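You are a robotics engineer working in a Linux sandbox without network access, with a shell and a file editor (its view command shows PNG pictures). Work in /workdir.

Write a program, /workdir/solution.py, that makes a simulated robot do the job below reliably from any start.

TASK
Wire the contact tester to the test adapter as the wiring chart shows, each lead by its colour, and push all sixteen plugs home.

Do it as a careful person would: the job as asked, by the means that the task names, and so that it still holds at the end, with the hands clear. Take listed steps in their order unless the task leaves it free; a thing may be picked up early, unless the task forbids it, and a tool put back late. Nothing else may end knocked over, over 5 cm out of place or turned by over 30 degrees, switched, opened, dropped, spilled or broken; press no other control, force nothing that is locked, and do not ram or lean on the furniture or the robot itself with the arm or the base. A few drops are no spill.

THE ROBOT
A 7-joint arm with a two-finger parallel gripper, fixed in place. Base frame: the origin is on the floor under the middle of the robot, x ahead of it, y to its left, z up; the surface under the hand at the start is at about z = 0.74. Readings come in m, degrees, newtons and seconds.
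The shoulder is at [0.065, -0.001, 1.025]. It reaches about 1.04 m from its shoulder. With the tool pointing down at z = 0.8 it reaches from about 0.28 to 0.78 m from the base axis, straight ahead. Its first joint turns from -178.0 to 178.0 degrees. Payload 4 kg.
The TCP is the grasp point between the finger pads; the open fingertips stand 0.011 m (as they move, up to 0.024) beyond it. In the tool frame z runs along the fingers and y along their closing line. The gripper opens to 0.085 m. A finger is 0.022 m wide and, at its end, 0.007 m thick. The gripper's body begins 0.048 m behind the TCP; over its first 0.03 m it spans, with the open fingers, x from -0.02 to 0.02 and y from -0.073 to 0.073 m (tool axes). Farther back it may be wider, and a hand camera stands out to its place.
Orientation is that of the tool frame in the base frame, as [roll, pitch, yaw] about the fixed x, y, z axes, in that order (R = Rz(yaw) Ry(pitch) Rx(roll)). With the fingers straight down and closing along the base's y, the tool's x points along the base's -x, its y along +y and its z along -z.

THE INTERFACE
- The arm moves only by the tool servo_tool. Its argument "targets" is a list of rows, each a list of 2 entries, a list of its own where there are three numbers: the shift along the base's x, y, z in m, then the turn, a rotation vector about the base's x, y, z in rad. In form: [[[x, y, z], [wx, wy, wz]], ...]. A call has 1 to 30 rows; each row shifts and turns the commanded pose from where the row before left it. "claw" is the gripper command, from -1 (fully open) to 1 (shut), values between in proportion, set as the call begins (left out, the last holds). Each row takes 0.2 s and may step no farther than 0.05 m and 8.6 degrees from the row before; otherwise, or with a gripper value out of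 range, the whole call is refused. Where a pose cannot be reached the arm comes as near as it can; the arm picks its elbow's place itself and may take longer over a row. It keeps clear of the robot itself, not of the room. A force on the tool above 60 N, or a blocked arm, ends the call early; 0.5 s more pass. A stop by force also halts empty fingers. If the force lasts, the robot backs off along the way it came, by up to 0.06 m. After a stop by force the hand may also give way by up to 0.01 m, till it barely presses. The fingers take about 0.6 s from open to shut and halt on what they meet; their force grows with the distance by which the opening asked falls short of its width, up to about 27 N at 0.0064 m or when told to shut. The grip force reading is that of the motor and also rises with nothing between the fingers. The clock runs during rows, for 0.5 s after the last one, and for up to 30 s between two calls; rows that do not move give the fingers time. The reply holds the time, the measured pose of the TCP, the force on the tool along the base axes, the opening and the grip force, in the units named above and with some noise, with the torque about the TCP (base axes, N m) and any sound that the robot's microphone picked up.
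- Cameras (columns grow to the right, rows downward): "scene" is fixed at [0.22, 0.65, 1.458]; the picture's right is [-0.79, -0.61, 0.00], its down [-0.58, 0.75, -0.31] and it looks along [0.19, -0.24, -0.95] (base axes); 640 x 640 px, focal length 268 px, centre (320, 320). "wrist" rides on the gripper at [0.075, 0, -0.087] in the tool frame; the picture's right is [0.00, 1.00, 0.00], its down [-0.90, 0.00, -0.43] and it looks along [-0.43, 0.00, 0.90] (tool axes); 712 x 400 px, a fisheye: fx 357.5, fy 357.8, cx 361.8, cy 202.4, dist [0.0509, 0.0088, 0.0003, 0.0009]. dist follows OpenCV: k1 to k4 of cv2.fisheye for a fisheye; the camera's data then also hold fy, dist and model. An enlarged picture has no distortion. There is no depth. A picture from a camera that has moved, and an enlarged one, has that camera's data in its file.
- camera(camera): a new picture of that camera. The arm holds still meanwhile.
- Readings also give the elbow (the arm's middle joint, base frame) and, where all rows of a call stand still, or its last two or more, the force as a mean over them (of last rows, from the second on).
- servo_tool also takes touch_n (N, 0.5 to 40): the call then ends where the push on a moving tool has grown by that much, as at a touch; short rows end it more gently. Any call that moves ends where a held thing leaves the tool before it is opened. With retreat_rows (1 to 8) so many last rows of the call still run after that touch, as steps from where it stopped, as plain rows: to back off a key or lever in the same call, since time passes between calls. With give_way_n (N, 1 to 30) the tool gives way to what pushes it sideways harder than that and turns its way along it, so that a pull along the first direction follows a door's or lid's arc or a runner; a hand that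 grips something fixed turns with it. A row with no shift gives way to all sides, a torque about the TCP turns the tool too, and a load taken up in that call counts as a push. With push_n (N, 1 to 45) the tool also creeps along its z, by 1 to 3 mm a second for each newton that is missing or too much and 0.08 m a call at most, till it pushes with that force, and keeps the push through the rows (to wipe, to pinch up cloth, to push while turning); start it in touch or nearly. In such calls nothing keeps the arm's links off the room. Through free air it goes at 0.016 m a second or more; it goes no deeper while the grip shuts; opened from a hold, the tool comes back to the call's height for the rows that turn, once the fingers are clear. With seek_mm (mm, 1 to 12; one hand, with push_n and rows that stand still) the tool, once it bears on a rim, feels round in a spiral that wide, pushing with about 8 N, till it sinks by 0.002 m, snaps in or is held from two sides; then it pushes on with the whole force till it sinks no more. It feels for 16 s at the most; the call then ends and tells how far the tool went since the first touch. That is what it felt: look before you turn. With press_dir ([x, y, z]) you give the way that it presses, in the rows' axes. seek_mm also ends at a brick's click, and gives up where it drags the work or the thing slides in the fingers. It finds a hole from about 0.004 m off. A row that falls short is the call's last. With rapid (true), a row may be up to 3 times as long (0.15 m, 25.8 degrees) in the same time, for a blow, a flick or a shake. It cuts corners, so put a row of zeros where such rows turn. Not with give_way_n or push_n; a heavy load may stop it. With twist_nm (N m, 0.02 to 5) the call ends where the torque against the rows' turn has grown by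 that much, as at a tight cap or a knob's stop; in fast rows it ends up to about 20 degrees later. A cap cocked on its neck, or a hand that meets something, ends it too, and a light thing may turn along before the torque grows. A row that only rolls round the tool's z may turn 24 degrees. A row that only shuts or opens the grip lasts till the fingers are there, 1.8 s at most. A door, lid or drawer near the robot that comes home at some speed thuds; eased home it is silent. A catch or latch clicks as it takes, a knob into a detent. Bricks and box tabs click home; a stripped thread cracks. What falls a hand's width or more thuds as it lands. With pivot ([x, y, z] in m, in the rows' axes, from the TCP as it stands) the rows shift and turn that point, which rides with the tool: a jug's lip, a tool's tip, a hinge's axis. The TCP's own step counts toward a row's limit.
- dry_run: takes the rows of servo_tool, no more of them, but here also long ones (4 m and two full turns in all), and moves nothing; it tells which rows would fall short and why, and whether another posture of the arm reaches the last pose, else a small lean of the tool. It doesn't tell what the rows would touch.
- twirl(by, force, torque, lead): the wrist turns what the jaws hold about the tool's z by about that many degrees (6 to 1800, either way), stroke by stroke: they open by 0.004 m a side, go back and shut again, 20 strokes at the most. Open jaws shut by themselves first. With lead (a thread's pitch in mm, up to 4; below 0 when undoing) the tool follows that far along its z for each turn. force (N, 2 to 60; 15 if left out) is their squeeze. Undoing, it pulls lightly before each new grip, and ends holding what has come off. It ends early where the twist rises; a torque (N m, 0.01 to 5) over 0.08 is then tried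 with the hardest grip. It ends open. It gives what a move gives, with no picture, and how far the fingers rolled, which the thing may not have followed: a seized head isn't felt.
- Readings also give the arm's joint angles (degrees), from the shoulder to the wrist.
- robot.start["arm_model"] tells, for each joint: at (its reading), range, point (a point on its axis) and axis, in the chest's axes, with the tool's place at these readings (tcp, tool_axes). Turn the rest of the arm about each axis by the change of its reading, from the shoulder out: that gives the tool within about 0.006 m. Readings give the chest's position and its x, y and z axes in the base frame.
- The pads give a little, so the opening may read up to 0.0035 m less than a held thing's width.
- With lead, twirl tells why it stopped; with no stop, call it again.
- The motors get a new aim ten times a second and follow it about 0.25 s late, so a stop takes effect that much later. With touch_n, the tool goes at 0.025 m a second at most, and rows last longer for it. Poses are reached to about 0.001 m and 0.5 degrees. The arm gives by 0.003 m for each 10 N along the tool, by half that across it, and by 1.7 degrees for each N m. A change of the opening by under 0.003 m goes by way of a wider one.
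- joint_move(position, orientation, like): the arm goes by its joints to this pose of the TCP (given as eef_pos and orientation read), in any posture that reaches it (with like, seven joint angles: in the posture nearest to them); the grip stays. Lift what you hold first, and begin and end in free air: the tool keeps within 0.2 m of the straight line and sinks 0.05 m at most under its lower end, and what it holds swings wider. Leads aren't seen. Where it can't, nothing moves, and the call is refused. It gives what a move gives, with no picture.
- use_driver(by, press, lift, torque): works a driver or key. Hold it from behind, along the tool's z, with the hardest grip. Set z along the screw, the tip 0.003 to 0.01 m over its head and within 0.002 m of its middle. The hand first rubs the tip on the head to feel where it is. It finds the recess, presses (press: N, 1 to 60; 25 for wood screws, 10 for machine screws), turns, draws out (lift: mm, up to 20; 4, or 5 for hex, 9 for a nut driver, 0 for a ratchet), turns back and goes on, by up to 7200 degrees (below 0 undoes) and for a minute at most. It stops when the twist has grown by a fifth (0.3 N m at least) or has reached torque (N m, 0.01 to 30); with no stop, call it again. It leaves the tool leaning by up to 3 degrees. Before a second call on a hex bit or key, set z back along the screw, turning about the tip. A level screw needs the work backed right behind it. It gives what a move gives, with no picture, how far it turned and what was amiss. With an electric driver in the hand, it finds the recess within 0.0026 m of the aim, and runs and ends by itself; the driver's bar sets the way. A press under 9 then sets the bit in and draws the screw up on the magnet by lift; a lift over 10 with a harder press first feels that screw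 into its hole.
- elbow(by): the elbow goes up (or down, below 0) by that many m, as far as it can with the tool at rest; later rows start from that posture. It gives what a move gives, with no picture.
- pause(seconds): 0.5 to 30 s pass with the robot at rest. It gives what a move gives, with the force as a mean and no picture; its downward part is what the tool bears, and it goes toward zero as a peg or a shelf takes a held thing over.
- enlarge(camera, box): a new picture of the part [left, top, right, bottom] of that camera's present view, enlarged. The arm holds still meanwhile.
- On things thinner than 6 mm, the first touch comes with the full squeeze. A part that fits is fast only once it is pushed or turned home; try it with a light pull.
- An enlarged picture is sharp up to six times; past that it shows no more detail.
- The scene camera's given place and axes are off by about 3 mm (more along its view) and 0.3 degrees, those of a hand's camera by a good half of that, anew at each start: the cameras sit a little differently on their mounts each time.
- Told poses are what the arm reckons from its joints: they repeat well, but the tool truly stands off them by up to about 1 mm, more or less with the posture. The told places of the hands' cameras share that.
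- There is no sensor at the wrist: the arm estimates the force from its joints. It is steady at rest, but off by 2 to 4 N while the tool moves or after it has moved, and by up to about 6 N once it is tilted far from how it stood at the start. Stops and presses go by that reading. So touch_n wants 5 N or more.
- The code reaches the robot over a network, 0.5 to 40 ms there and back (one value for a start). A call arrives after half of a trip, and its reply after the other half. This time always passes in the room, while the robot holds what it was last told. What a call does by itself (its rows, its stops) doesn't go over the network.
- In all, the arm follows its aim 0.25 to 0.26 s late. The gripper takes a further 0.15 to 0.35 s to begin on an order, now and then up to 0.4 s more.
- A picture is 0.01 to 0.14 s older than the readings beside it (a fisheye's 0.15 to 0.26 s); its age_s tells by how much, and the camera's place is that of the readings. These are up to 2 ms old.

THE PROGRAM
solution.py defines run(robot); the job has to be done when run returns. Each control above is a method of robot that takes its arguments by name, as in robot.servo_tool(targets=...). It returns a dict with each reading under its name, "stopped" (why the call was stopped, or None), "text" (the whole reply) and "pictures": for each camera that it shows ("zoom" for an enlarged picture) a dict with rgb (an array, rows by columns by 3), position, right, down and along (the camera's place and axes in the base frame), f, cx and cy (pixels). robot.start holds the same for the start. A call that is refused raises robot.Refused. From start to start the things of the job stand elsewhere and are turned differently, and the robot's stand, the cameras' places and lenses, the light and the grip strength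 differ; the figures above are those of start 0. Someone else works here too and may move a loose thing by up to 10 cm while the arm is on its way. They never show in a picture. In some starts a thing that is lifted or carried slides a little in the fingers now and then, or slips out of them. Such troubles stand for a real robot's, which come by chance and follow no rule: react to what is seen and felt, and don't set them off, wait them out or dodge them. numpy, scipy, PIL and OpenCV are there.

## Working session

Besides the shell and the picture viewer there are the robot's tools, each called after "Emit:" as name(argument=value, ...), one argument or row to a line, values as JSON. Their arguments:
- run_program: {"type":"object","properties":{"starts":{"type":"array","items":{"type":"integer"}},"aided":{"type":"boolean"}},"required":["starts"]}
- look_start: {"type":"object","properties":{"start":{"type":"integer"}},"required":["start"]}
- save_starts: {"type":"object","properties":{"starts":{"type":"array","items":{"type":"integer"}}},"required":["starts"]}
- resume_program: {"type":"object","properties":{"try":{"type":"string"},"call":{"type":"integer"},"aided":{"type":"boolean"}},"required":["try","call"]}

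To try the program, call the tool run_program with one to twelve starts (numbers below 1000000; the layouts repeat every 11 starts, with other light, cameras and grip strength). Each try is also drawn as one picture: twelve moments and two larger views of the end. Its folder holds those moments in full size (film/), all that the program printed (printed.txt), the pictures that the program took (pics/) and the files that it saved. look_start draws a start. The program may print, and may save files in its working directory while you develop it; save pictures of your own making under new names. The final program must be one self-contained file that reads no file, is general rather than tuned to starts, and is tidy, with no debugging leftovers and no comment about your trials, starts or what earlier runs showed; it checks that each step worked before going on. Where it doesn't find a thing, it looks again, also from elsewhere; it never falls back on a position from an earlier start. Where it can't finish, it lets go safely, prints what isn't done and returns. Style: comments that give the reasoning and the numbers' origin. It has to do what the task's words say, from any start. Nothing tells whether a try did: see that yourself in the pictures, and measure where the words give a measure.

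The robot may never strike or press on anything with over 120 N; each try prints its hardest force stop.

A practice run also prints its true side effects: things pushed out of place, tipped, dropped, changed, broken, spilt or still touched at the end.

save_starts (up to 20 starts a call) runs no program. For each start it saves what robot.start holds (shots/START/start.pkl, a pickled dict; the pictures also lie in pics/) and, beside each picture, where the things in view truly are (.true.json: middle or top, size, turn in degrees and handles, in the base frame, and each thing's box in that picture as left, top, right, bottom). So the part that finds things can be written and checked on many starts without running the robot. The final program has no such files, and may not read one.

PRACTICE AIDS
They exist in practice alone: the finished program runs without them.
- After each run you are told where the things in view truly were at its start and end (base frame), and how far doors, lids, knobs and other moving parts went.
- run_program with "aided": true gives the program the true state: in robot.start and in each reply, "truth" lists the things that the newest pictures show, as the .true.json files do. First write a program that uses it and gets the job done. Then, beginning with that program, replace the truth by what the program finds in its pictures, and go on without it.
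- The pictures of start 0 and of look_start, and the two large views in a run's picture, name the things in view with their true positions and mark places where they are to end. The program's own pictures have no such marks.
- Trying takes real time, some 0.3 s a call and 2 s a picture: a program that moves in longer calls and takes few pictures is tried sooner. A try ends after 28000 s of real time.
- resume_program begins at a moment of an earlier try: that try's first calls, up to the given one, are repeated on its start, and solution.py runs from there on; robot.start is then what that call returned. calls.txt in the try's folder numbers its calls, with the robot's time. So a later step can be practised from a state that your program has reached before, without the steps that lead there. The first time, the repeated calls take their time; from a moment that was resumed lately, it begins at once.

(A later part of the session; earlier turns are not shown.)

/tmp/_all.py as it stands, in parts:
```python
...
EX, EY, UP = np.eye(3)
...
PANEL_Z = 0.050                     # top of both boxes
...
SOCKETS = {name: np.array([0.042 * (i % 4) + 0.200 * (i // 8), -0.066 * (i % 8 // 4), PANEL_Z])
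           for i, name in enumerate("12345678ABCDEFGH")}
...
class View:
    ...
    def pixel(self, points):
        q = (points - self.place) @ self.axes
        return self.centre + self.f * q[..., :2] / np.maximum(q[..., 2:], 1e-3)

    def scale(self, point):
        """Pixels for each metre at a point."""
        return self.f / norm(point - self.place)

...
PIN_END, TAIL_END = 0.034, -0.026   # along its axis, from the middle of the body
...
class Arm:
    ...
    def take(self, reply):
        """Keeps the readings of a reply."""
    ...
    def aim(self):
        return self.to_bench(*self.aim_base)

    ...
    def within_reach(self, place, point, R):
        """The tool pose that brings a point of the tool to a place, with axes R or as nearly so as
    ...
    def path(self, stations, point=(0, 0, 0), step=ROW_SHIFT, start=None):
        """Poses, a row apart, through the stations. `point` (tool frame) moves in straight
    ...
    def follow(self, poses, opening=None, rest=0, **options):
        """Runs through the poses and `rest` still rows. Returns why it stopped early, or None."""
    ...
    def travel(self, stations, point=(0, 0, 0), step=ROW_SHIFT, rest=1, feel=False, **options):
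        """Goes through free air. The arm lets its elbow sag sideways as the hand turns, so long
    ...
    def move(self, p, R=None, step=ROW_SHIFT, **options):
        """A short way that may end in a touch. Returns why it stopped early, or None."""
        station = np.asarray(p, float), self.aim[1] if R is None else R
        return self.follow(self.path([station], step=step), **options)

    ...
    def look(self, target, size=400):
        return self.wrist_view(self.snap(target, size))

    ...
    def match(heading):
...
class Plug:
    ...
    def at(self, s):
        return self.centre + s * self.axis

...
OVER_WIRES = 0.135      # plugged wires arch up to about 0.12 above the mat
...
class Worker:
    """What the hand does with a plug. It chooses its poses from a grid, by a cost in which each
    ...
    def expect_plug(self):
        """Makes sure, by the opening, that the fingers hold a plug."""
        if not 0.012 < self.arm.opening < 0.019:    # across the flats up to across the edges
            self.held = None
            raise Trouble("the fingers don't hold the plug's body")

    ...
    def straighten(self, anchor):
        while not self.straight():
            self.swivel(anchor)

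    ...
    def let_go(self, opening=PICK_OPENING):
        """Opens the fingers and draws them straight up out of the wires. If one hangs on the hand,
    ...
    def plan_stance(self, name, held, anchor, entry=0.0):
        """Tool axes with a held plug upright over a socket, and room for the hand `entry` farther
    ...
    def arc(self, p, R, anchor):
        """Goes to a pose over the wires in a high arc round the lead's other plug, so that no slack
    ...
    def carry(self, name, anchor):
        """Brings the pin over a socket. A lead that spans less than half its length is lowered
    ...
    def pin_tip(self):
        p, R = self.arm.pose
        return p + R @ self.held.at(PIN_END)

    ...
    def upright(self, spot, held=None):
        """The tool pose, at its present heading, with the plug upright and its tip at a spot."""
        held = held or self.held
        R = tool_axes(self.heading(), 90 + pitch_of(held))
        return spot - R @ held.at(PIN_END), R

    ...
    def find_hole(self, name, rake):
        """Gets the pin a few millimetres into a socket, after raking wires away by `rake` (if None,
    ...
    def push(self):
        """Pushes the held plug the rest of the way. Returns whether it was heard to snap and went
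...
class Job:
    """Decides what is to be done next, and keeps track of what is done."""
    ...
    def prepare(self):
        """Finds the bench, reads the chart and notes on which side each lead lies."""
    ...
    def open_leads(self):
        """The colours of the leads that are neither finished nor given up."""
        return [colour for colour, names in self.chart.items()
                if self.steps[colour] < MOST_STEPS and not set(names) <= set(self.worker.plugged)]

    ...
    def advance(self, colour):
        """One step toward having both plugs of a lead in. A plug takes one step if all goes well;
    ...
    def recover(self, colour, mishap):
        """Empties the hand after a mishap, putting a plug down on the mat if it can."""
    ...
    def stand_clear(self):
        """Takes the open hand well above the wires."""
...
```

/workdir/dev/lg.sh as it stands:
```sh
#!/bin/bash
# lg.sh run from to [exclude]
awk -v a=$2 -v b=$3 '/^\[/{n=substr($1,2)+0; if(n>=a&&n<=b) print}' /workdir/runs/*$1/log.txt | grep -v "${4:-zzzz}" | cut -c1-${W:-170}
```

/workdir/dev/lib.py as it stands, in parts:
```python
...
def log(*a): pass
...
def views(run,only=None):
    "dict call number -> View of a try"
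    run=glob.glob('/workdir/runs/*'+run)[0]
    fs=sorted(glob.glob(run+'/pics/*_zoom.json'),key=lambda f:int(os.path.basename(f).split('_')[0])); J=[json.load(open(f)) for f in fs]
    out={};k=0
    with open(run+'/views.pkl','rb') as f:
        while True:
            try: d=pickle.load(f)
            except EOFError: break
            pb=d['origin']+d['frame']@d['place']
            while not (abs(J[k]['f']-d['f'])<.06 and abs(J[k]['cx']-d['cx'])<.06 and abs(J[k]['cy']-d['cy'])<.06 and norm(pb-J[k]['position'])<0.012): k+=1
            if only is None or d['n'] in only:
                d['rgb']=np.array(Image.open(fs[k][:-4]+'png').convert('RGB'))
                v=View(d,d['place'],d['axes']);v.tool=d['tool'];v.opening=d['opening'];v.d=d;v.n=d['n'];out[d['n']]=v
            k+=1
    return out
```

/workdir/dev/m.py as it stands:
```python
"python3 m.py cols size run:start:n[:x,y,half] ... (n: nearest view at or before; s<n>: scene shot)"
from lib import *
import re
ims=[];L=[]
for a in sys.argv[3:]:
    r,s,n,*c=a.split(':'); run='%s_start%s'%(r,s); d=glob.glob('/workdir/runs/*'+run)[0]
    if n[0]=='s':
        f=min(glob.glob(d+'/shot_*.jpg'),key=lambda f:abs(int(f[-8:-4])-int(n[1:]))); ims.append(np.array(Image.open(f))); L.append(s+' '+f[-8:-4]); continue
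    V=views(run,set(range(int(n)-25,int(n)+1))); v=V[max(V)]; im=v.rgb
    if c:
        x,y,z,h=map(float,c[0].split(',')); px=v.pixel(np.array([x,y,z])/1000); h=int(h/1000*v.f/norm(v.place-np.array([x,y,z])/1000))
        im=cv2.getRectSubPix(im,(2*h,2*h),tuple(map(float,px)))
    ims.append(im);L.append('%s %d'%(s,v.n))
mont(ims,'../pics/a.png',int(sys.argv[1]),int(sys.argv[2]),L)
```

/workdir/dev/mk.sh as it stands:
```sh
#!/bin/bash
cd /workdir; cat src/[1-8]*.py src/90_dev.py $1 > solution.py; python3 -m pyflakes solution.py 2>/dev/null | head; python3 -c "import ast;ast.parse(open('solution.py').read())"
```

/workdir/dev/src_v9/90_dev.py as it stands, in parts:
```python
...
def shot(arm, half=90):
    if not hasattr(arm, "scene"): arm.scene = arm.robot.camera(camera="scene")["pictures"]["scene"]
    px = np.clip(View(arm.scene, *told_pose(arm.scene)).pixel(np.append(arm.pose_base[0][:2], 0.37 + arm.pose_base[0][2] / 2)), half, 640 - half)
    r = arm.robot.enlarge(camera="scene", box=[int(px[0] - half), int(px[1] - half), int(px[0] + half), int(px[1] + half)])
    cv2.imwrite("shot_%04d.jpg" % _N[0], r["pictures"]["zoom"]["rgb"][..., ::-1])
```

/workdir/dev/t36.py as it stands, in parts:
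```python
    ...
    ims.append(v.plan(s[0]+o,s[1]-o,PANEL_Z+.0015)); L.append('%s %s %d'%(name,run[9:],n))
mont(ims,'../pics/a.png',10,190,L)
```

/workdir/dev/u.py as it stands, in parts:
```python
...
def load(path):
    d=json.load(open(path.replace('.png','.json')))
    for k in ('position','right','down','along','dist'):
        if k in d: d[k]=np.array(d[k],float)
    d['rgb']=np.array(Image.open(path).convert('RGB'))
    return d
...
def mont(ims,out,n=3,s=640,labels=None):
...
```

```bash
cd /workdir/runs; for r in 9105 8092 11131 2014; do echo == $r; awk '/stance B/{f=1} f' 038_start$r/log.txt | grep "TRIAL\|PRESSED\|FORK\|LIGHT\|seat\|lifted\|STOP\|TROUB\|missed\|  push" | sed 's/\/[0-9]*\]/]/; s/ [0-9]*\]/]/; s/  */ /g' | awk '/seat/{printf " seat %s(%.2f)", $3,$4; next} /push/{printf "\n%s push %s", $1,$3; next} /lifted/{printf " o=%s",$3; next} {$1=""; printf "%s", $0}' | sed 's/\([0-9]\.[0-9]\)[0-9][0-9][0-9] /\1 /g; s/False/F/g; s/True/T/g'; echo; done
```

```text
== 9105

[250] push -16.7 seat 2.25(0.79) TRIAL 0 felt F -16.4 (2, 1) LIGHT [-0.6 0.3 1.9 -0.2] snap seat 0.0(0.82) PRESSED (0, 0)
[277] push -17.6 seat 2.5(0.78) TRIAL 1 felt F -17.3 (3, 1) LIGHT [1.1 1.8 1.8 2.3] snap seat 2.75(0.80) PRESSED (2, 1) FORK 0.017 F 1 (3, 0) FORK 0.017 F -1 (3, 1) o=0.0 FORK 0.02 T 1 (3, 1) o=0.0 FORK 0.02 T -1 (3, 0)
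[328] push -18.0 seat 2.5(0.78) TRIAL 2 felt F -17.9 (2, 0) LIGHT [0.1 1.7 1.7 2.1] snap seat 2.25(0.80) PRESSED (2, 1) FORK 0.022 F 1 (2, 1) FORK 0.022 F -1 (2, 1) o=0.0 FORK 0.02 T 1 (2, 1) o=0.0 FORK 0.02 T -1 (3, 0)
[379] push -20.2 seat 0.75(0.79) TRIAL 3 felt T -20.2 (1, 0) STOP stopped in row 1: the held thing left the tool; the commanded pose is now the measured one LIGHT [-0.8 -0. -0. 0.4] seat 1.0(0.77) PRESSED (1, 1) o=0.0 FORK 0.02 T 1 (3, 0) o=0.0 FORK 0.02 T -1 (3, 1) o=0.0 FORK 0.02 T 1 (3, 0) o=0.0 FORK 0.02 T -1 (3, 1)
[439] push -19.8 seat 0.0(0.78) TRIAL 4 felt T -19.8 (0, 1) LIGHT [-0.8 -0.1 0.8 -0.3] seat -0.25(0.78) PRESSED (0, 0)
[466] push -17.7 seat 2.5(0.80) TRIAL 5 felt F -16.339 (3, 1) LIGHT [0.9 2.3 2.4 2.6] seat 2.75(0.82) PRESSED (3, 0) FORK 0.017 F 1 (3, 0) FORK 0.017 F -1 (3, 1) o=0.0 FORK 0.02 T 1 (3, 0) o=0.0 FORK 0.02 T -1 (3, 0)
[517] push -17.8 seat 2.5(0.80) TRIAL 6 felt F -17.5 (3, 0) LIGHT [1.4 1.4 1.7 3.5] snap seat 4.25(0.79) PRESSED (4, 0) FORK 0.022 F 1 (4, 1) FORK 0.022 F -1 (4, 0) o=0.0 FORK 0.02 T 1 (4, 1) o=0.0 FORK 0.02 T -1 (4, 1)
== 8092

[234] push -18.5 seat 0.0(0.80) TRIAL 0 felt T -18.4 (0, 1) LIGHT [-0.3 -0.4 -0.4 -0.2] seat 0.0(0.83) PRESSED (0, 0)
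[261] push -16.1 seat 3.0(0.80) TRIAL 1 felt F -16.0 (3, 1) LIGHT [2.2 2. 1.9 2.5] seat 2.75(0.62) PRESSED (3, 1) FORK 0.017 F 1 (3, 0) FORK 0.017 F -1 (3, 1) o=0.0 FORK 0.02 T 1 (3, 1) o=0.0 FORK 0.02 T -1 (3, 0)
[312] push -18.0 seat 2.75(0.80) TRIAL 2 felt F -17.4 (3, 1) LIGHT [2. 2. 1.9 2.2] snap seat 2.75(0.82) PRESSED (3, 0) FORK 0.022 F 1 (3, 1) FORK 0.022 F -1 (3, 1) o=0.0 FORK 0.02 T 1 (3, 0) o=0.0 FORK 0.02 T -1 (3, 1)
[363] push -17.4 seat 2.5(0.76) TRIAL 3 felt F -17.3 (3, 1) LIGHT [2.1 1.9 1.9 2.3] snap seat 2.5(0.82) PRESSED (3, 0) o=0.0 FORK 0.02 T 1 (3, 0) o=0.0 FORK 0.02 T -1 (3, 0) o=0.0 FORK 0.02 T 1 (3, 0) o=0.0 FORK 0.02 T -1 (3, 0)
[422] push -16.1 seat 3.25(0.78) TRIAL 4 felt F -16.1 (4, 1) LIGHT [1.9 1.6 1.5 1.8] seat 2.75(0.82) PRESSED (2, 1) FORK 0.017 F 1 (3, 1) FORK 0.017 F -1 (3, 0) o=0.0 FORK 0.02 T 1 (3, 0) o=0.0 FORK 0.02 T -1 (3, 0)
[473] push -17.7 seat 2.5(0.60) TRIAL 5 felt F -17.6 (2, 2) LIGHT [-0.3 -0.4 -0.3 -0.2] snap seat 0.0(0.83) PRESSED (0, 0)
[500] push -19.0 seat 0.0(0.83) TRIAL 6 felt T -18.913 (0, 1) LIGHT [-0.5 -0.6 -0.6 -0.3] seat 0.0(0.82) PRESSED (0, 0)
== 11131

[251] push -18.6 seat -0.25(0.46) TRIAL 0 felt T -18.4 (0, 1) LIGHT [-0.7 -0.3 -0.3 -0.4] seat -0.75(0.45) PRESSED (0, 0)
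[278] push -17.7 seat 0.25(0.50) TRIAL 1 felt F -17.3 (2, 1) LIGHT [1.1 1.6 2. 3.3] seat 4.25(0.54) PRESSED (4, 0) FORK 0.017 F 1 (4, 1) FORK 0.017 F -1 (4, 0) o=0.0 FORK 0.02 T 1 (4, 1) o=0.0 FORK 0.02 T -1 (4, 0)
[329] push -17.6 seat 2.0(0.44) TRIAL 2 felt F -17.6 (2, 0) LIGHT [0.6 1.3 1.4 2.2] snap seat 2.5(0.57) PRESSED (3, 0) FORK 0.022 F 1 (3, 1) FORK 0.022 F -1 (3, 1) o=0.0 FORK 0.02 T 1 (3, 0) o=0.0 FORK 0.02 T -1 (3, 0)
[380] push -19.5 seat 0.0(0.43) TRIAL 3 felt T -19.5 (0, 1) LIGHT [-0.7 -0.5 -0.3 -0.1] seat -0.25(0.49) PRESSED (0, 1)
[407] push -19.0 seat -0.25(0.44) TRIAL 4 felt T -18.9 (0, 1) LIGHT [-0.8 -0.4 -0.2 -0.5] seat -0.25(0.46) PRESSED (0, 1)
[434] push -17.5 seat 2.0(0.51) TRIAL 5 felt F -16.791 (2, 1) LIGHT [-0.5 0.6 0.6 2. ] seat 2.5(0.48) PRESSED (3, 1) o=0.0 FORK 0.02 T 1 (3, 0) o=0.0 FORK 0.02 T -1 (3, 0) o=0.0 FORK 0.02 T 1 (3, 0) o=0.0 FORK 0.02 T -1 (3, 0) missed
[504] push -17.8 seat 2.75(0.66) TRIAL 6 felt F -17.6 (3, 0) LIGHT [1.4 1.5 2.6 3.4] snap seat 3.75(0.63) PRESSED (4, 0) FORK 0.017 F 1 (4, 0) FORK 0.017 F -1 (4, 1) o=0.0 FORK 0.02 T 1 (4, 0) o=0.0 FORK 0.02 T -1 (4, 1)
== 2014

[253] push -18.5 seat 0.5(0.67) TRIAL 0 felt T -18.4 (0, 1) LIGHT [-0.7 -0.6 -0.5 -0.4] seat 0.25(0.71) PRESSED (0, 1)
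[280] push -18.5 seat 2.25(0.79) TRIAL 1 felt T -18.4 (3, 1) LIGHT [0.7 0.9 1. 2.8] seat 3.25(0.78) PRESSED (3, 0) FORK 0.022 F 1 (3, 0) FORK 0.022 F -1 (3, 0) o=0.0 FORK 0.02 T 1 (3, 1) o=0.0 FORK 0.02 T -1 (3, 0)
[331] push -18.2 seat 2.5(0.77) TRIAL 2 felt F -18.1 (2, 1) STOP stopped in row 13: the force on the tool passed its limit at 60 N (the readings are from after the stop); the commanded pose is now the measured one LIGHT [1.6 1.4 1.4 1.9] snap seat 2.25(0.75) PRESSED (2, 1) o=0.0 FORK 0.02 T 1 (3, 0) o=0.0 FORK 0.02 T -1 (3, 0) o=0.0 FORK 0.02 T 1 (3, 0) o=0.0 FORK 0.02 T -1 (3, 1)
[390] push -19.6 seat -0.25(0.74) TRIAL 3 felt T -19.5 (0, 1) LIGHT [-0.9 -0.6 0.3 -0.5] seat -0.25(0.78) PRESSED (0, 0)
[417] push -19.3 seat -0.25(0.73) TRIAL 4 felt T -19.3 (0, 1) LIGHT [-1.1 -0.8 -0.7 -0.6] seat 0.0(0.75) PRESSED (0, 0)
[444] push -19.4 seat -0.25(0.80) TRIAL 5 felt T -19.3 (0, 1) LIGHT [-0.7 -0.5 -0.5 -0.5] seat 0.25(0.76) PRESSED (0, 0)
[471] push -19.1 seat 0.0(0.78) TRIAL 6 felt T -19.1 (0, 1) LIGHT [-1.2 -0.6 -0.7 -0.6] seat 0.25(0.81) PRESSED (0, 0)
```

```bash
cd /workdir/dev; ./lg.sh 038_start8092 261 305; python3 m.py 4 400 038:8092:264 038:8092:281 038:8092:285 038:8092:293  038:9105:280 038:9105:297 038:9105:309 038:9105:545
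```

```text
[261 612/776] HEARD snap
[261 614/776]   push -16.1 [-1.  -1.   2.6] snap True 0.0127 30.9
[264 617/779]   seat 3.0 0.7971 0.3391 0.6946 [-0.1 -0.2]
[265 617/780] TRIAL 1 felt False -16.0509 (3, 1)
[272 626/790]   LIGHT [2.2 2.  1.9 2.5] 
[276 629/794]   seat 2.75 0.6242 0.2671 0.5819 [ 1.3 -0.6]
[277 629/795]   PRESSED (3, 1)
[278 634/801]    stroke [ 5.0276 -2.8172  3.5823] [ 6.2184 -4.8137  8.3   ] 
[281 635/805]   FORK 0.017 False 1 (3, 0)
[282 639/811]    stroke [-1.5439  2.9961  3.8823] [-2.8974  2.0531  7.9   ] 
[285 641/815]   FORK 0.017 False -1 (3, 1)
[286 644/819]    stroke [ 5.4293 -1.4474  3.368 ] [ 4.1693 -3.0442  8.1   ] 
[288 647/823]    lifted 0.0133 [ 3.2362 -2.6475  3.968 ] [ 3.0394 -1.3461  2.3   ] 
[293 651/832]   FORK 0.02 True 1 (3, 1)
[294 654/837]    stroke [0.316  0.3515 0.668 ] [-3.6035  3.1851  3.    ] 
[296 657/841]    lifted 0.0127 [ 0.4566 -0.6385  1.168 ] [-1.7644  3.8906 -4.2   ] 
[301 660/847]   FORK 0.02 True -1 (3, 0)
[304 664/851]   unplug 0.0127
[305 664/854] HEARD pop
[305 666/854]   unplugged pop [-0.5646  1.2733 -1.9   ] 0.0127
```

View /workdir/pics/a.png

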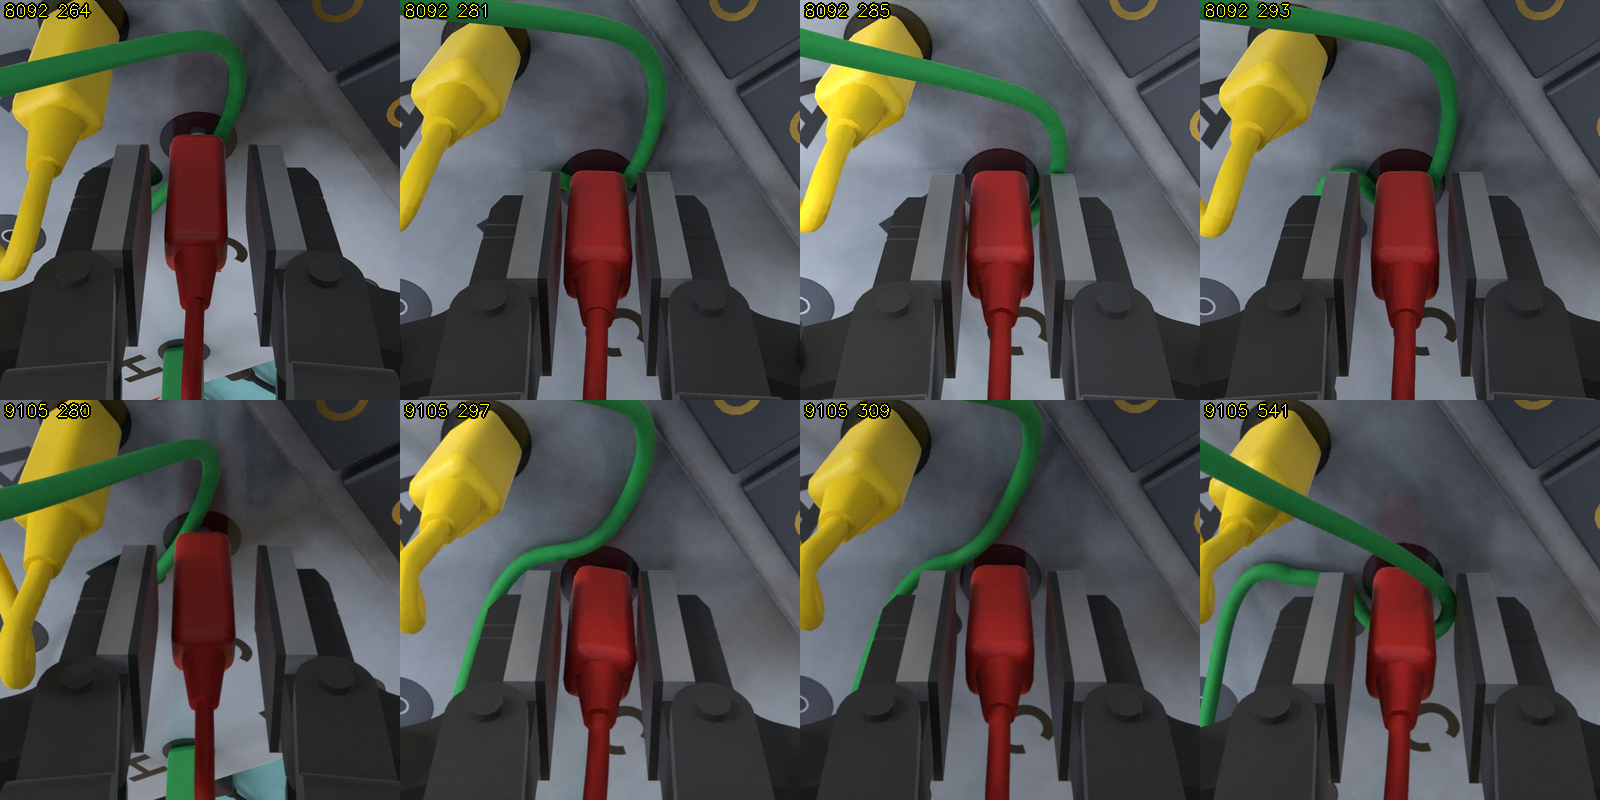

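```bash
cd /workdir/dev; cat > q.py <<'E'
from lib import *
import re
ims=[];L=[]
for s in sys.argv[1:]:
    run='038_start'+s; rows=[]
    for l in open('/workdir/runs/'+run+'/log.txt'):
        m=re.match(r'\[(\d+) [^\]]*\] +(PRESSED|FORK)(.*)',l)
        if m:
            if m[2]=='PRESSED': rows.append([])
            rows[-1].append((int(m[1]),m[3]))
    rows=[r for r in rows if len(r)==5]
    V=views(run,{n for r in rows for n,_ in r})
    for r in rows:
        for n,t in r:
            v=V[n]; c=SOCKETS['B']+.004*UP; h=int(.028*v.scale(c))
            ims.append(cv2.getRectSubPix(v.rgb,(2*h,2*h),tuple(map(float,v.pixel(c))))); L.append('%d %s'%(n,t.replace('False','F').replace('True','T')))
mont(ims,'../pics/a.png',10,195,L)
E
python3 q.py 9105 8092 11131 2014 6066 5053 139 12151
```

```text
(no output)
```

View /workdir/pics/a.png

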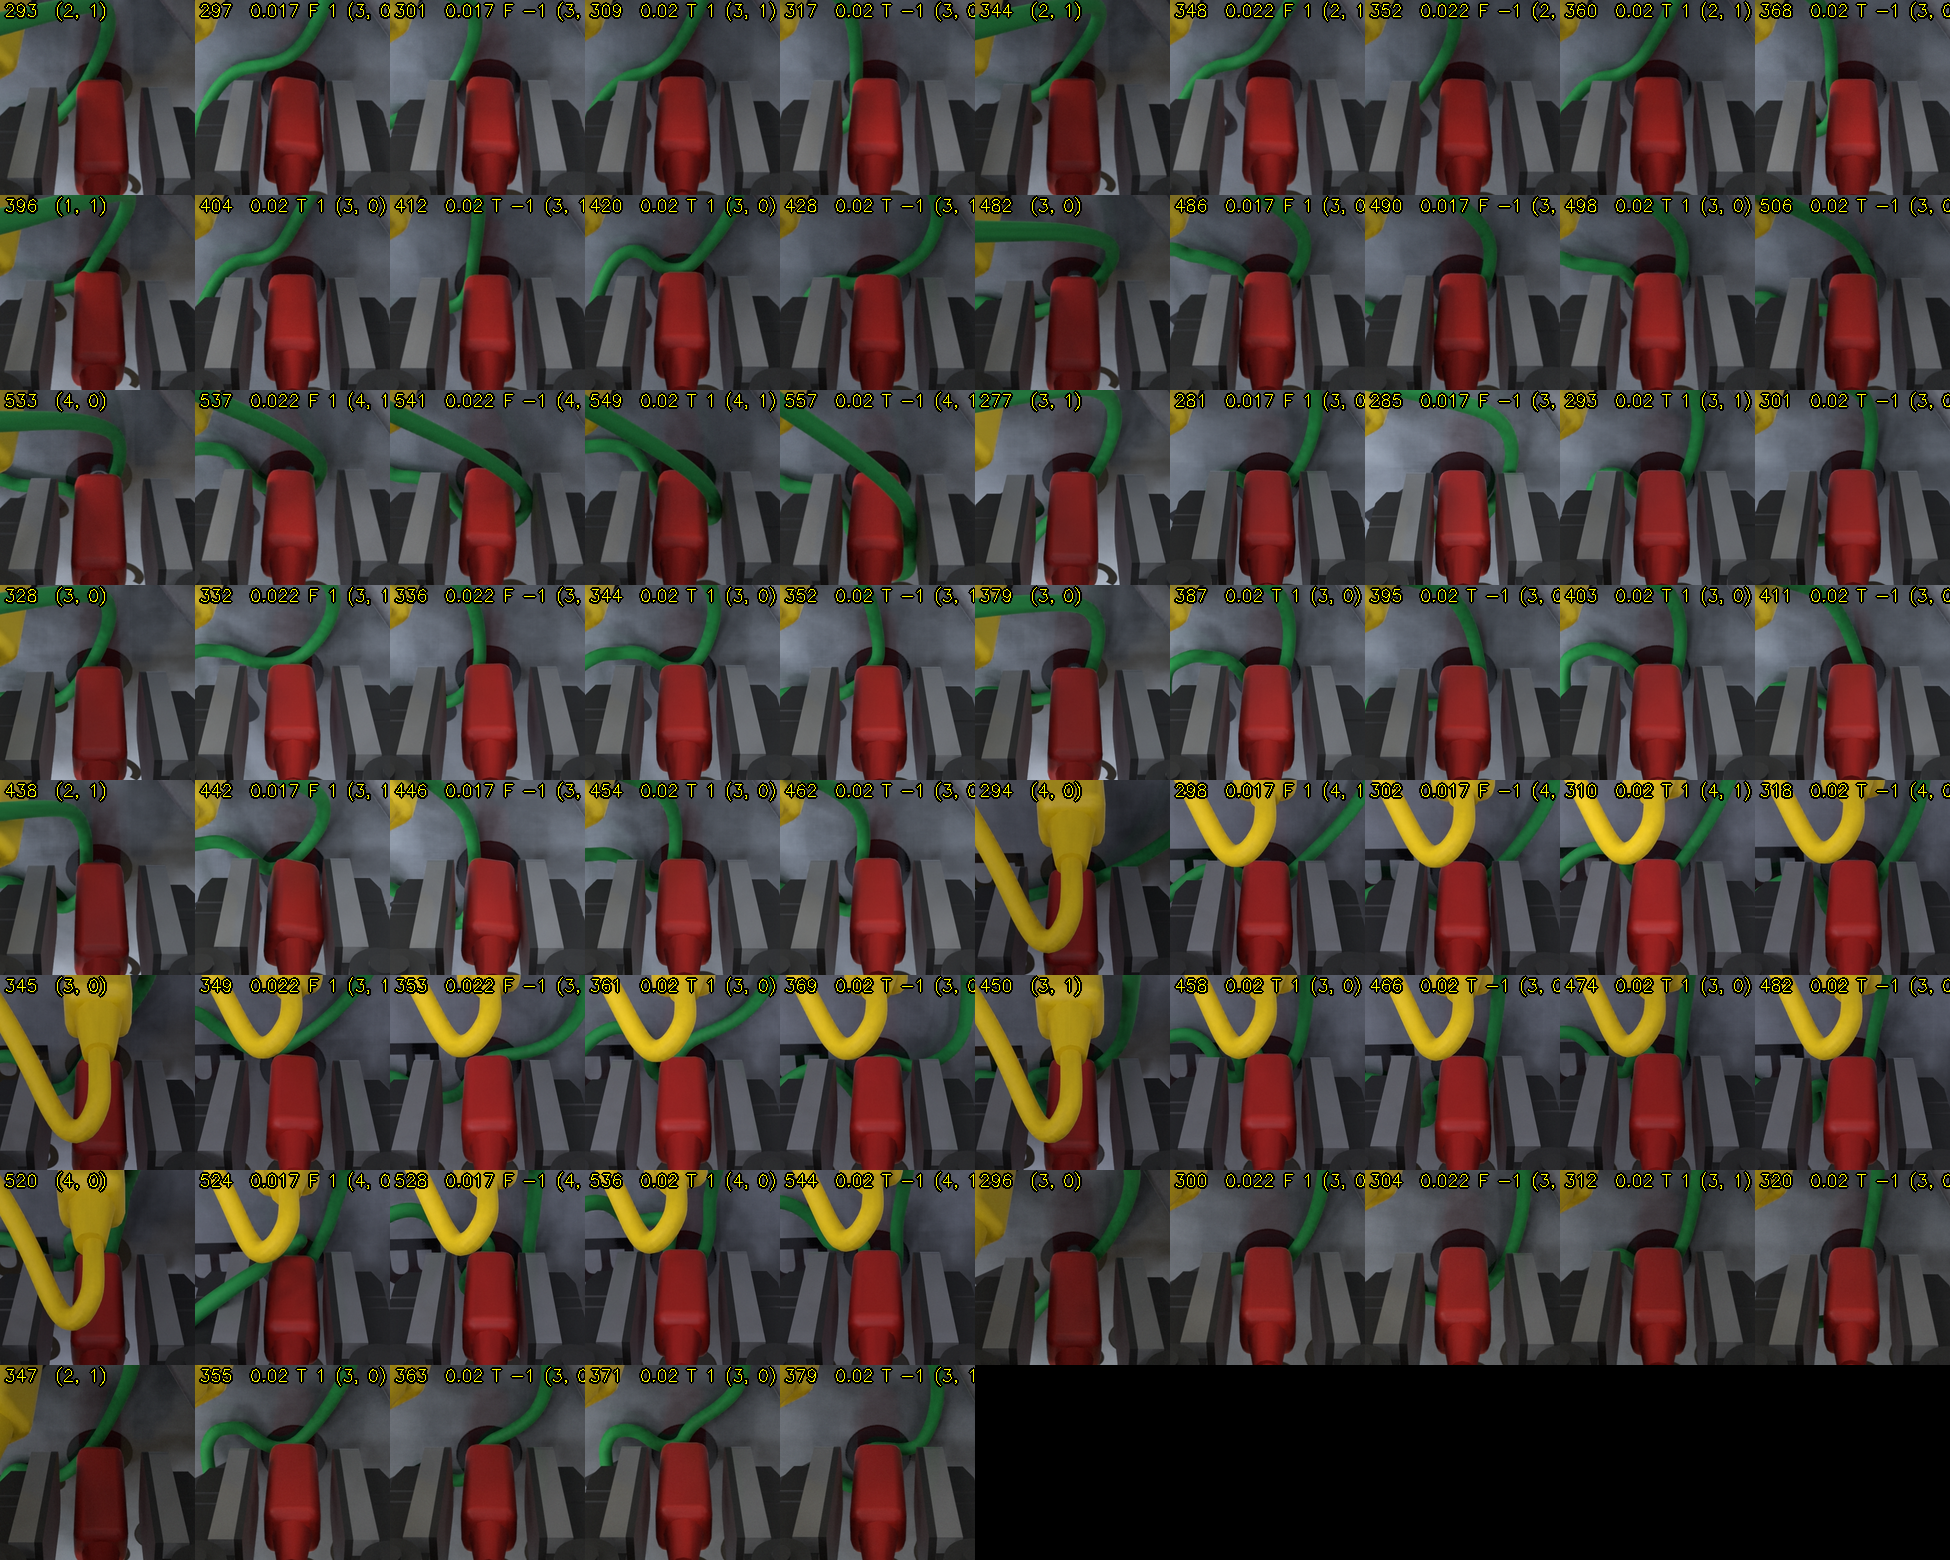

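```bash
cd /workdir/dev; python3 - <<'E'
import pickle
for s in [1001,2014,3027,4040,5053,6066,7079,8092,9105,10118,11131,12151]:
    f=open('/workdir/runs/037_start%d/views.pkl'%s,'rb')
    for i in range(10): d=pickle.load(f)
    print(s,s%11,d['origin'].round(3))
E
cat > e18.py <<'E'


def creep(w, colour, name, anchor, rake=None):
    arm = w.arm
    w.straighten(None); w.carry(name, None)
    socket = w.find_hole(name, 0)
    if socket is None: socket = SOCKETS[name]
    arm.move(arm.aim[0] + 0.025 * UP, step=0.008)
    home = socket + 0.008 * EX
    arm.move(*w.upright(home + 0.008 * UP), step=0.008)
    for way, dwell in [(-0.014 * EX, 0), (-0.02 * EX, 0), (-0.02 * EX, 20), (-0.025 * EX - 0.025 * EY, 0), (-0.02 * EX + 0.02 * EY, 0)]:
        arm.look(socket, 270); log("CREEP before", way, dwell)
        arm.follow(arm.path([w.upright(home + 0.0005 * UP), w.upright(socket + 0.0005 * UP), w.upright(socket + way + 0.0005 * UP)], step=0.008))
        if dwell: arm.robot.pause(seconds=dwell)
        arm.look(socket, 270); log("CREEP far", (w.pin_tip() - socket) * 1000)
        arm.move(*w.upright(home + 0.002 * UP), step=0.03)
        for t in (0, 1, 2, 4, 12):
            if t: arm.take(arm.robot.pause(seconds=t))
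            arm.look(socket, 270); log("CREEP t", t)
    w.plugged[name] = colour
    w.find_hole(name, 0); w.push(); w.let_go()


def carry2(self, name, anchor):
    R, tip = self.plan_stance(name, self.held, anchor), self.held.at(PIN_END)
    p = SOCKETS[name] + (OVER_WIRES - PANEL_Z) * UP - R @ tip
    if anchor and name == "H":
        v = int(self.arm.origin[0] * 1e6) % 2
        shift = [-0.1 * EY, -0.12 * EY - 0.08 * EX][v]
        log("DRAPE", v)
        self.arc(*self.arm.within_reach(p + shift, np.zeros(3), R), anchor); shot(self.arm)
        self.arm.travel([(p, R)], tip, step=0.02, feel=True); shot(self.arm)
        return self.expect_plug()
    Worker.carry(self, name, anchor)


def run(robot):
    job = Job(robot)
    job.prepare()
    job.chart["red"] = ("1", "B")
    test = job.arm.origin[1] < 0.41
    if not test: job.worker.carry = lambda *a: carry2(job.worker, *a)
    for c in ("yellow", "blue", "green") + ("red",) * int(test):
        if c == "red": job.worker.insert = lambda *a, **k: creep(job.worker, *a, **k)
        for i in range(4):
            if c not in job.open_leads() or "B" in job.worker.plugged: break
            try: job.advance(c)
            except job.mishaps as m:
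                job.recover(c, m)
                if c == "red": return
    job.stand_clear()
E
./mk.sh dev/e18.py
```

```text
1001 0 [0.288 0.469 0.741]
2014 1 [0.395 0.434 0.741]
3027 2 [0.323 0.434 0.741]
4040 3 [0.252 0.433 0.74 ]
5053 4 [0.359 0.469 0.741]
6066 5 [0.429 0.469 0.741]
7079 6 [0.464 0.433 0.74 ]
8092 7 [0.323 0.363 0.74 ]
9105 8 [0.43  0.399 0.741]
10118 9 [0.287 0.398 0.74 ]
11131 10 [0.358 0.54  0.74 ]
12151 7 [0.322 0.363 0.741]
```

Emit:
run_program(
  starts=[12151,9105,11131,6066,2014,5053,1001,142],
  aided=true,
)

```text
start 12151: the program ran to its end; ended at 954 s after 405 calls; force stops 0; side effects: none; picture: runs/039_start12151/film.png
truly, at the start (base frame, m): red test lead middle [0.697, -0.047, 0.743]; red test plug middle [0.588, 0.011, 0.746], turned 143.0 degrees; red test plug middle [0.611, 0.044, 0.746], turned 129.0 degrees; blue test lead middle [0.218, 0.55, 0.743]; blue test plug middle [0.27, 0.437, 0.746], turned 126.0 degrees; blue test plug middle [0.303, 0.46, 0.746], turned 123.0 degrees; yellow test lead middle [0.771, 0.026, 0.743]; yellow test plug middle [0.7, 0.126, 0.746], turned 119.0 degrees; yellow test plug middle [0.732, 0.144, 0.746], turned 114.0 degrees; green test lead middle [0.096, 0.421, 0.743]; green test plug middle [0.165, 0.318, 0.746], turned 139.0 degrees; green test plug middle [0.194, 0.345, 0.746], turned 129.0 degrees; white test lead middle [0.243, 0.627, 0.743]; white test plug middle [0.319, 0.529, 0.746], turned 143.0 degrees; white test plug middle [0.346, 0.559, 0.746], turned 133.0 degrees; black test lead middle [0.607, -0.1, 0.743]
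truly, at the end (base frame, m): red test lead middle [0.507, 0.072, 0.825]; red test plug middle [0.61, -0.001, 0.746], turned -111.0 degrees; red test plug middle [0.494, 0.192, 0.802], turned -80.0 degrees; blue test lead middle [0.372, 0.225, 0.83]; blue test plug middle [0.448, 0.145, 0.802], turned -155.0 degrees; blue test plug middle [0.353, 0.333, 0.802], turned -10.0 degrees; yellow test lead middle [0.388, 0.22, 0.818]; yellow test plug middle [0.464, 0.222, 0.802], turned -50.0 degrees; yellow test plug middle [0.383, 0.303, 0.802], turned -134.0 degrees; green test lead middle [0.46, 0.196, 0.837]; green test plug middle [0.507, 0.085, 0.802], turned -65.0 degrees; green test plug middle [0.412, 0.274, 0.802], turned -25.0 degrees; white test lead middle [0.243, 0.627, 0.743]; white test plug middle [0.319, 0.529, 0.746], turned 143.0 degrees; white test plug middle [0.346, 0.559, 0.746], turned 133.0 degrees; black test lead middle [0.607, -0.1, 0.743]

start 9105: the program ran to its end; ended at 1045 s after 456 calls; force stops 1, the hardest at 101 N; side effects: none; picture: runs/039_start9105/film.png
truly, at the start (base frame, m): red test lead middle [0.818, -0.028, 0.743]; red test plug middle [0.715, 0.042, 0.746], turned 140.0 degrees; red test plug middle [0.743, 0.071, 0.746], turned 132.0 degrees; blue test lead middle [0.323, 0.58, 0.743]; blue test plug middle [0.377, 0.469, 0.746], turned 127.0 degrees; blue test plug middle [0.41, 0.492, 0.746], turned 124.0 degrees; yellow test lead middle [0.911, 0.066, 0.743]; yellow test plug middle [0.818, 0.148, 0.746], turned 141.0 degrees; yellow test plug middle [0.849, 0.174, 0.746], turned 127.0 degrees; green test lead middle [0.164, 0.432, 0.743]; green test plug middle [0.258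, 0.351, 0.746], turned 164.0 degrees; green test plug middle [0.279, 0.386, 0.746], turned 147.0 degrees; white test lead middle [0.387, 0.675, 0.743]; white test plug middle [0.442, 0.564, 0.746], turned 132.0 degrees; white test plug middle [0.475, 0.587, 0.746], turned 122.0 degrees; black test lead middle [0.696, -0.094, 0.743]
truly, at the end (base frame, m): red test lead middle [0.605, 0.107, 0.806]; red test plug middle [0.601, 0.227, 0.804], turned -60.0 degrees; red test plug middle [0.741, 0.042, 0.746], turned 91.0 degrees; blue test lead middle [0.477, 0.26, 0.836]; blue test plug middle [0.554, 0.18, 0.802], turned -155.0 degrees; blue test plug middle [0.459, 0.368, 0.802], turned -15.0 degrees; yellow test lead middle [0.489, 0.253, 0.812]; yellow test plug middle [0.571, 0.257, 0.802], turned -52.0 degrees; yellow test plug middle [0.488, 0.339, 0.802], turned -46.0 degrees; green test lead middle [0.57, 0.232, 0.834]; green test plug middle [0.613, 0.121, 0.802], turned -65.0 degrees; green test plug middle [0.518, 0.309, 0.802], turned -25.0 degrees; white test lead middle [0.387, 0.675, 0.743]; white test plug middle [0.442, 0.564, 0.746], turned 132.0 degrees; white test plug middle [0.475, 0.587, 0.746], turned 122.0 degrees; black test lead middle [0.696, -0.094, 0.743]

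start 11131: the program ran to its end; ended at 775 s after 322 calls; force stops 0; side effects: none; picture: runs/039_start11131/film.png
truly, at the start (base frame, m): red test lead middle [0.738, 0.087, 0.743]; red test plug middle [0.639, 0.161, 0.746], turned -54.0 degrees; red test plug middle [0.666, 0.188, 0.746], turned 137.0 degrees; blue test lead middle [0.253, 0.738, 0.743]; blue test plug middle [0.302, 0.627, 0.746], turned 62.0 degrees; blue test plug middle [0.338, 0.646, 0.746], turned 54.0 degrees; yellow test lead middle [0.874, 0.239, 0.743]; yellow test plug middle [0.759, 0.285, 0.746], turned 161.0 degrees; yellow test plug middle [0.779, 0.319, 0.746], turned 147.0 degrees; green test lead middle [0.128, 0.634, 0.743]; green test plug middle [0.172, 0.518, 0.746], turned 126.0 degrees; green test plug middle [0.207, 0.539, 0.746], turned 116.0 degrees; white test lead middle [0.26, 0.76, 0.745]; white test plug middle [0.371, 0.702, 0.746], turned 9.0 degrees; white test plug middle [0.381, 0.74, 0.746], turned 47.0 degrees; black test lead middle [0.705, 0.069, 0.743]
truly, at the end (base frame, m): red test lead middle [0.738, 0.087, 0.743]; red test plug middle [0.639, 0.161, 0.746], turned -54.0 degrees; red test plug middle [0.666, 0.188, 0.746], turned 143.0 degrees; blue test lead middle [0.387, 0.391, 0.83]; blue test plug middle [0.388, 0.51, 0.802], turned -10.0 degrees; blue test plug middle [0.483, 0.322, 0.802], turned -65.0 degrees; yellow test lead middle [0.419, 0.39, 0.831]; yellow test plug middle [0.5, 0.398, 0.802], turned -46.0 degrees; yellow test plug middle [0.418, 0.48, 0.802], turned -45.0 degrees; green test lead middle [0.496, 0.376, 0.835]; green test plug middle [0.542, 0.262, 0.802], turned -65.0 degrees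; green test plug middle [0.448, 0.45, 0.802], turned -25.0 degrees; white test lead middle [0.259, 0.752, 0.744]; white test plug middle [0.384, 0.725, 0.746], turned 173.0 degrees; white test plug middle [0.37, 0.752, 0.747], turned 14.0 degrees; black test lead middle [0.705, 0.069, 0.743]

start 6066: the program ran to its end; ended at 761 s after 314 calls; force stops 0; side effects: none; picture: runs/039_start6066/film.png
truly, at the start (base frame, m): red test lead middle [0.772, 0.045, 0.743]; red test plug middle [0.685, 0.132, 0.746], turned -167.0 degrees; red test plug middle [0.715, 0.156, 0.746], turned -171.0 degrees; blue test lead middle [0.258, 0.66, 0.743]; blue test plug middle [0.344, 0.572, 0.746], turned 145.0 degrees; blue test plug middle [0.368, 0.604, 0.746], turned 143.0 degrees; yellow test lead middle [0.965, 0.219, 0.743]; yellow test plug middle [0.864, 0.29, 0.746], turned 147.0 degrees; green test lead middle [0.163, 0.491, 0.742]; green test plug middle [0.265, 0.421, 0.746], turned -136.0 degrees; green test plug middle [0.282, 0.457, 0.746], turned -149.0 degrees; white test lead middle [0.362, 0.731, 0.743]; white test plug middle [0.457, 0.651, 0.746], turned 156.0 degrees; white test plug middle [0.477, 0.686, 0.746], turned 146.0 degrees; black test lead middle [0.736, 0.006, 0.743]; black test plug middle [0.626, 0.075, 0.746], turned 137.0 degrees
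truly, at the end (base frame, m): red test lead middle [0.772, 0.045, 0.743]; red test plug middle [0.685, 0.132, 0.746], turned -167.0 degrees; red test plug middle [0.715, 0.156, 0.746], turned -171.0 degrees; blue test lead middle [0.461, 0.324, 0.835]; blue test plug middle [0.459, 0.439, 0.802], turned -10.0 degrees; blue test plug middle [0.554, 0.251, 0.802], turned 25.0 degrees; yellow test lead middle [0.487, 0.318, 0.829]; yellow test plug middle [0.571, 0.327, 0.802], turned -46.0 degrees; yellow test plug middle [0.488, 0.41, 0.802], turned -45.0 degrees; green test lead middle [0.516, 0.262, 0.85]; green test plug middle [0.518, 0.38, 0.802], turned -25.0 degrees; green test plug middle [0.613, 0.192, 0.802], turned -65.0 degrees; white test lead middle [0.362, 0.731, 0.743]; white test plug middle [0.457, 0.651, 0.746], turned 156.0 degrees; white test plug middle [0.477, 0.686, 0.746], turned 146.0 degrees; black test lead middle [0.736, 0.006, 0.743]

start 2014: the program ran to its end; ended at 729 s after 301 calls; force stops 0; side effects: none; picture: runs/039_start2014/film.png
truly, at the start (base frame, m): red test lead middle [0.719, -0.014, 0.744]; red test plug middle [0.652, 0.09, 0.746], turned -164.0 degrees; red test plug middle [0.689, 0.107, 0.746], turned 155.0 degrees; blue test lead middle [0.273, 0.61, 0.743]; blue test plug middle [0.343, 0.508, 0.746], turned 136.0 degrees; blue test plug middle [0.372, 0.536, 0.746], turned 133.0 degrees; yellow test lead middle [0.88, 0.135, 0.743]; yellow test plug middle [0.797, 0.227, 0.746], turned 134.0 degrees; yellow test plug middle [0.831, 0.249, 0.746], turned 120.0 degrees; green test lead middle [0.136, 0.559, 0.743]; green test plug middle [0.189, 0.447, 0.746], turned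 130.0 degrees; green test plug middle [0.222, 0.47, 0.746], turned 120.0 degrees; white test lead middle [0.342, 0.727, 0.743]; white test plug middle [0.382, 0.61, 0.746], turned 124.0 degrees; white test plug middle [0.417, 0.629, 0.746], turned 114.0 degrees; black test lead middle [0.699, -0.077, 0.744]
truly, at the end (base frame, m): red test lead middle [0.718, -0.014, 0.744]; red test plug middle [0.652, 0.09, 0.746], turned -163.0 degrees; red test plug middle [0.688, 0.107, 0.746], turned 159.0 degrees; blue test lead middle [0.429, 0.292, 0.835]; blue test plug middle [0.424, 0.404, 0.802], turned -10.0 degrees; blue test plug middle [0.518, 0.216, 0.802], turned -65.0 degrees; yellow test lead middle [0.454, 0.283, 0.832]; yellow test plug middle [0.535, 0.292, 0.802], turned -46.0 degrees; yellow test plug middle [0.453, 0.374, 0.802], turned -45.0 degrees; green test lead middle [0.528, 0.264, 0.838]; green test plug middle [0.578, 0.156, 0.802], turned -65.0 degrees; green test plug middle [0.483, 0.344, 0.802], turned -25.0 degrees; white test lead middle [0.342, 0.727, 0.743]; white test plug middle [0.382, 0.61, 0.746], turned 124.0 degrees; white test plug middle [0.417, 0.629, 0.746], turned 114.0 degrees; black test lead middle [0.699, -0.076, 0.744]

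start 5053: the program ran to its end; ended at 770 s after 300 calls; force stops 0; side effects: none; picture: runs/039_start5053/film.png
truly, at the start (base frame, m): red test lead middle [0.772, 0.053, 0.744]; red test plug middle [0.659, 0.092, 0.746], turned 148.0 degrees; red test plug middle [0.672, 0.131, 0.746], turned 163.0 degrees; blue test lead middle [0.243, 0.679, 0.743]; blue test plug middle [0.293, 0.566, 0.746], turned 124.0 degrees; blue test plug middle [0.326, 0.588, 0.746], turned 122.0 degrees; yellow test lead middle [0.819, 0.161, 0.743]; yellow test plug middle [0.734, 0.251, 0.746], turned 135.0 degrees; yellow test plug middle [0.767, 0.273, 0.746], turned 123.0 degrees; green test lead middle [0.114, 0.592, 0.743]; green test plug middle [0.149, 0.473, 0.746], turned 122.0 degrees; green test plug middle [0.185, 0.49, 0.746], turned 112.0 degrees; white test lead middle [0.3, 0.762, 0.743]; white test plug middle [0.356, 0.652, 0.746], turned 132.0 degrees; white test plug middle [0.388, 0.675, 0.746], turned 122.0 degrees; black test lead middle [0.638, -0.025, 0.743]
truly, at the end (base frame, m): red test lead middle [0.772, 0.053, 0.744]; red test plug middle [0.659, 0.091, 0.746], turned 106.0 degrees; red test plug middle [0.672, 0.131, 0.746], turned 72.0 degrees; blue test lead middle [0.389, 0.325, 0.83]; blue test plug middle [0.388, 0.439, 0.802], turned -15.0 degrees; blue test plug middle [0.483, 0.251, 0.802], turned -65.0 degrees; yellow test lead middle [0.42, 0.319, 0.83]; yellow test plug middle [0.5, 0.327, 0.802], turned -46.0 degrees; yellow test plug middle [0.418, 0.41, 0.802], turned -45.0 degrees; green test lead middle [0.471, 0.254, 0.84]; green test plug middle [0.542, 0.192, 0.802], turned 115.0 degrees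; green test plug middle [0.448, 0.38, 0.802], turned -25.0 degrees; white test lead middle [0.3, 0.762, 0.743]; white test plug middle [0.356, 0.652, 0.746], turned 132.0 degrees; white test plug middle [0.388, 0.675, 0.746], turned 122.0 degrees; black test lead middle [0.638, -0.025, 0.743]

start 1001: the program ran to its end; ended at 757 s after 309 calls; force stops 0; side effects: none; picture: runs/039_start1001/film.png
truly, at the start (base frame, m): red test lead middle [0.668, 0.055, 0.743]; red test plug middle [0.558, 0.115, 0.746], turned 151.0 degrees; red test plug middle [0.587, 0.146, 0.746], turned 147.0 degrees; blue test lead middle [0.162, 0.629, 0.743]; blue test plug middle [0.249, 0.541, 0.746], turned 146.0 degrees; blue test plug middle [0.273, 0.574, 0.746], turned 144.0 degrees; yellow test lead middle [0.827, 0.231, 0.743]; yellow test plug middle [0.704, 0.245, 0.746], turned 176.0 degrees; green test lead middle [0.007, 0.512, 0.743]; green test plug middle [0.101, 0.431, 0.746], turned 174.0 degrees; green test plug middle [0.122, 0.465, 0.746], turned 156.0 degrees; white test lead middle [0.216, 0.717, 0.743]; white test plug middle [0.289, 0.617, 0.746], turned 142.0 degrees; white test plug middle [0.317, 0.645, 0.746], turned 132.0 degrees; black test lead middle [0.564, -0.055, 0.742]; black test plug middle [0.501, 0.051, 0.746], turned 104.0 degrees
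truly, at the end (base frame, m): red test lead middle [0.669, 0.057, 0.743]; red test plug middle [0.576, 0.138, 0.746], turned 127.0 degrees; red test plug middle [0.588, 0.147, 0.746], turned 146.0 degrees; blue test lead middle [0.319, 0.32, 0.828]; blue test plug middle [0.317, 0.439, 0.802], turned -10.0 degrees; blue test plug middle [0.412, 0.251, 0.802], turned 30.0 degrees; yellow test lead middle [0.353, 0.32, 0.829]; yellow test plug middle [0.429, 0.327, 0.802], turned -46.0 degrees; yellow test plug middle [0.347, 0.41, 0.802], turned -45.0 degrees; green test lead middle [0.393, 0.256, 0.846]; green test plug middle [0.472, 0.192, 0.802], turned 115.0 degrees; green test plug middle [0.377, 0.38, 0.802], turned -25.0 degrees; white test lead middle [0.216, 0.717, 0.743]; white test plug middle [0.289, 0.617, 0.746], turned 142.0 degrees; white test plug middle [0.317, 0.645, 0.746], turned 132.0 degrees; black test lead middle [0.564, -0.055, 0.742]

start 142: the program ran to its end; ended at 750 s after 316 calls; force stops 0; side effects: none; picture: runs/039_start142/film.png
truly, at the start (base frame, m): red test lead middle [0.738, 0.087, 0.743]; red test plug middle [0.639, 0.161, 0.746], turned -54.0 degrees; red test plug middle [0.666, 0.188, 0.746], turned 137.0 degrees; blue test lead middle [0.253, 0.738, 0.743]; blue test plug middle [0.302, 0.627, 0.746], turned 62.0 degrees; blue test plug middle [0.338, 0.646, 0.746], turned 54.0 degrees; yellow test lead middle [0.874, 0.239, 0.743]; yellow test plug middle [0.759, 0.285, 0.746], turned 161.0 degrees; yellow test plug middle [0.779, 0.319, 0.746], turned 147.0 degrees; green test lead middle [0.128, 0.634, 0.743]; green test plug middle [0.172, 0.518, 0.746], turned 126.0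 degrees; green test plug middle [0.207, 0.539, 0.746], turned 116.0 degrees; white test lead middle [0.26, 0.76, 0.745]; white test plug middle [0.371, 0.702, 0.746], turned 9.0 degrees; white test plug middle [0.381, 0.74, 0.746], turned 47.0 degrees; black test lead middle [0.705, 0.069, 0.743]
truly, at the end (base frame, m): red test lead middle [0.738, 0.087, 0.743]; red test plug middle [0.639, 0.161, 0.746], turned -54.0 degrees; red test plug middle [0.666, 0.188, 0.746], turned 137.0 degrees; blue test lead middle [0.385, 0.394, 0.83]; blue test plug middle [0.388, 0.51, 0.802], turned -43.0 degrees; blue test plug middle [0.483, 0.322, 0.802], turned -65.0 degrees; yellow test lead middle [0.42, 0.393, 0.826]; yellow test plug middle [0.5, 0.398, 0.802], turned -45.0 degrees; yellow test plug middle [0.418, 0.48, 0.802], turned -135.0 degrees; green test lead middle [0.507, 0.363, 0.832]; green test plug middle [0.542, 0.262, 0.802], turned -65.0 degrees; green test plug middle [0.448, 0.45, 0.802], turned -25.0 degrees; white test lead middle [0.26, 0.754, 0.744]; white test plug middle [0.383, 0.726, 0.747], turned 163.0 degrees; white test plug middle [0.373, 0.748, 0.748], turned 10.0 degrees; black test lead middle [0.705, 0.069, 0.743]
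```

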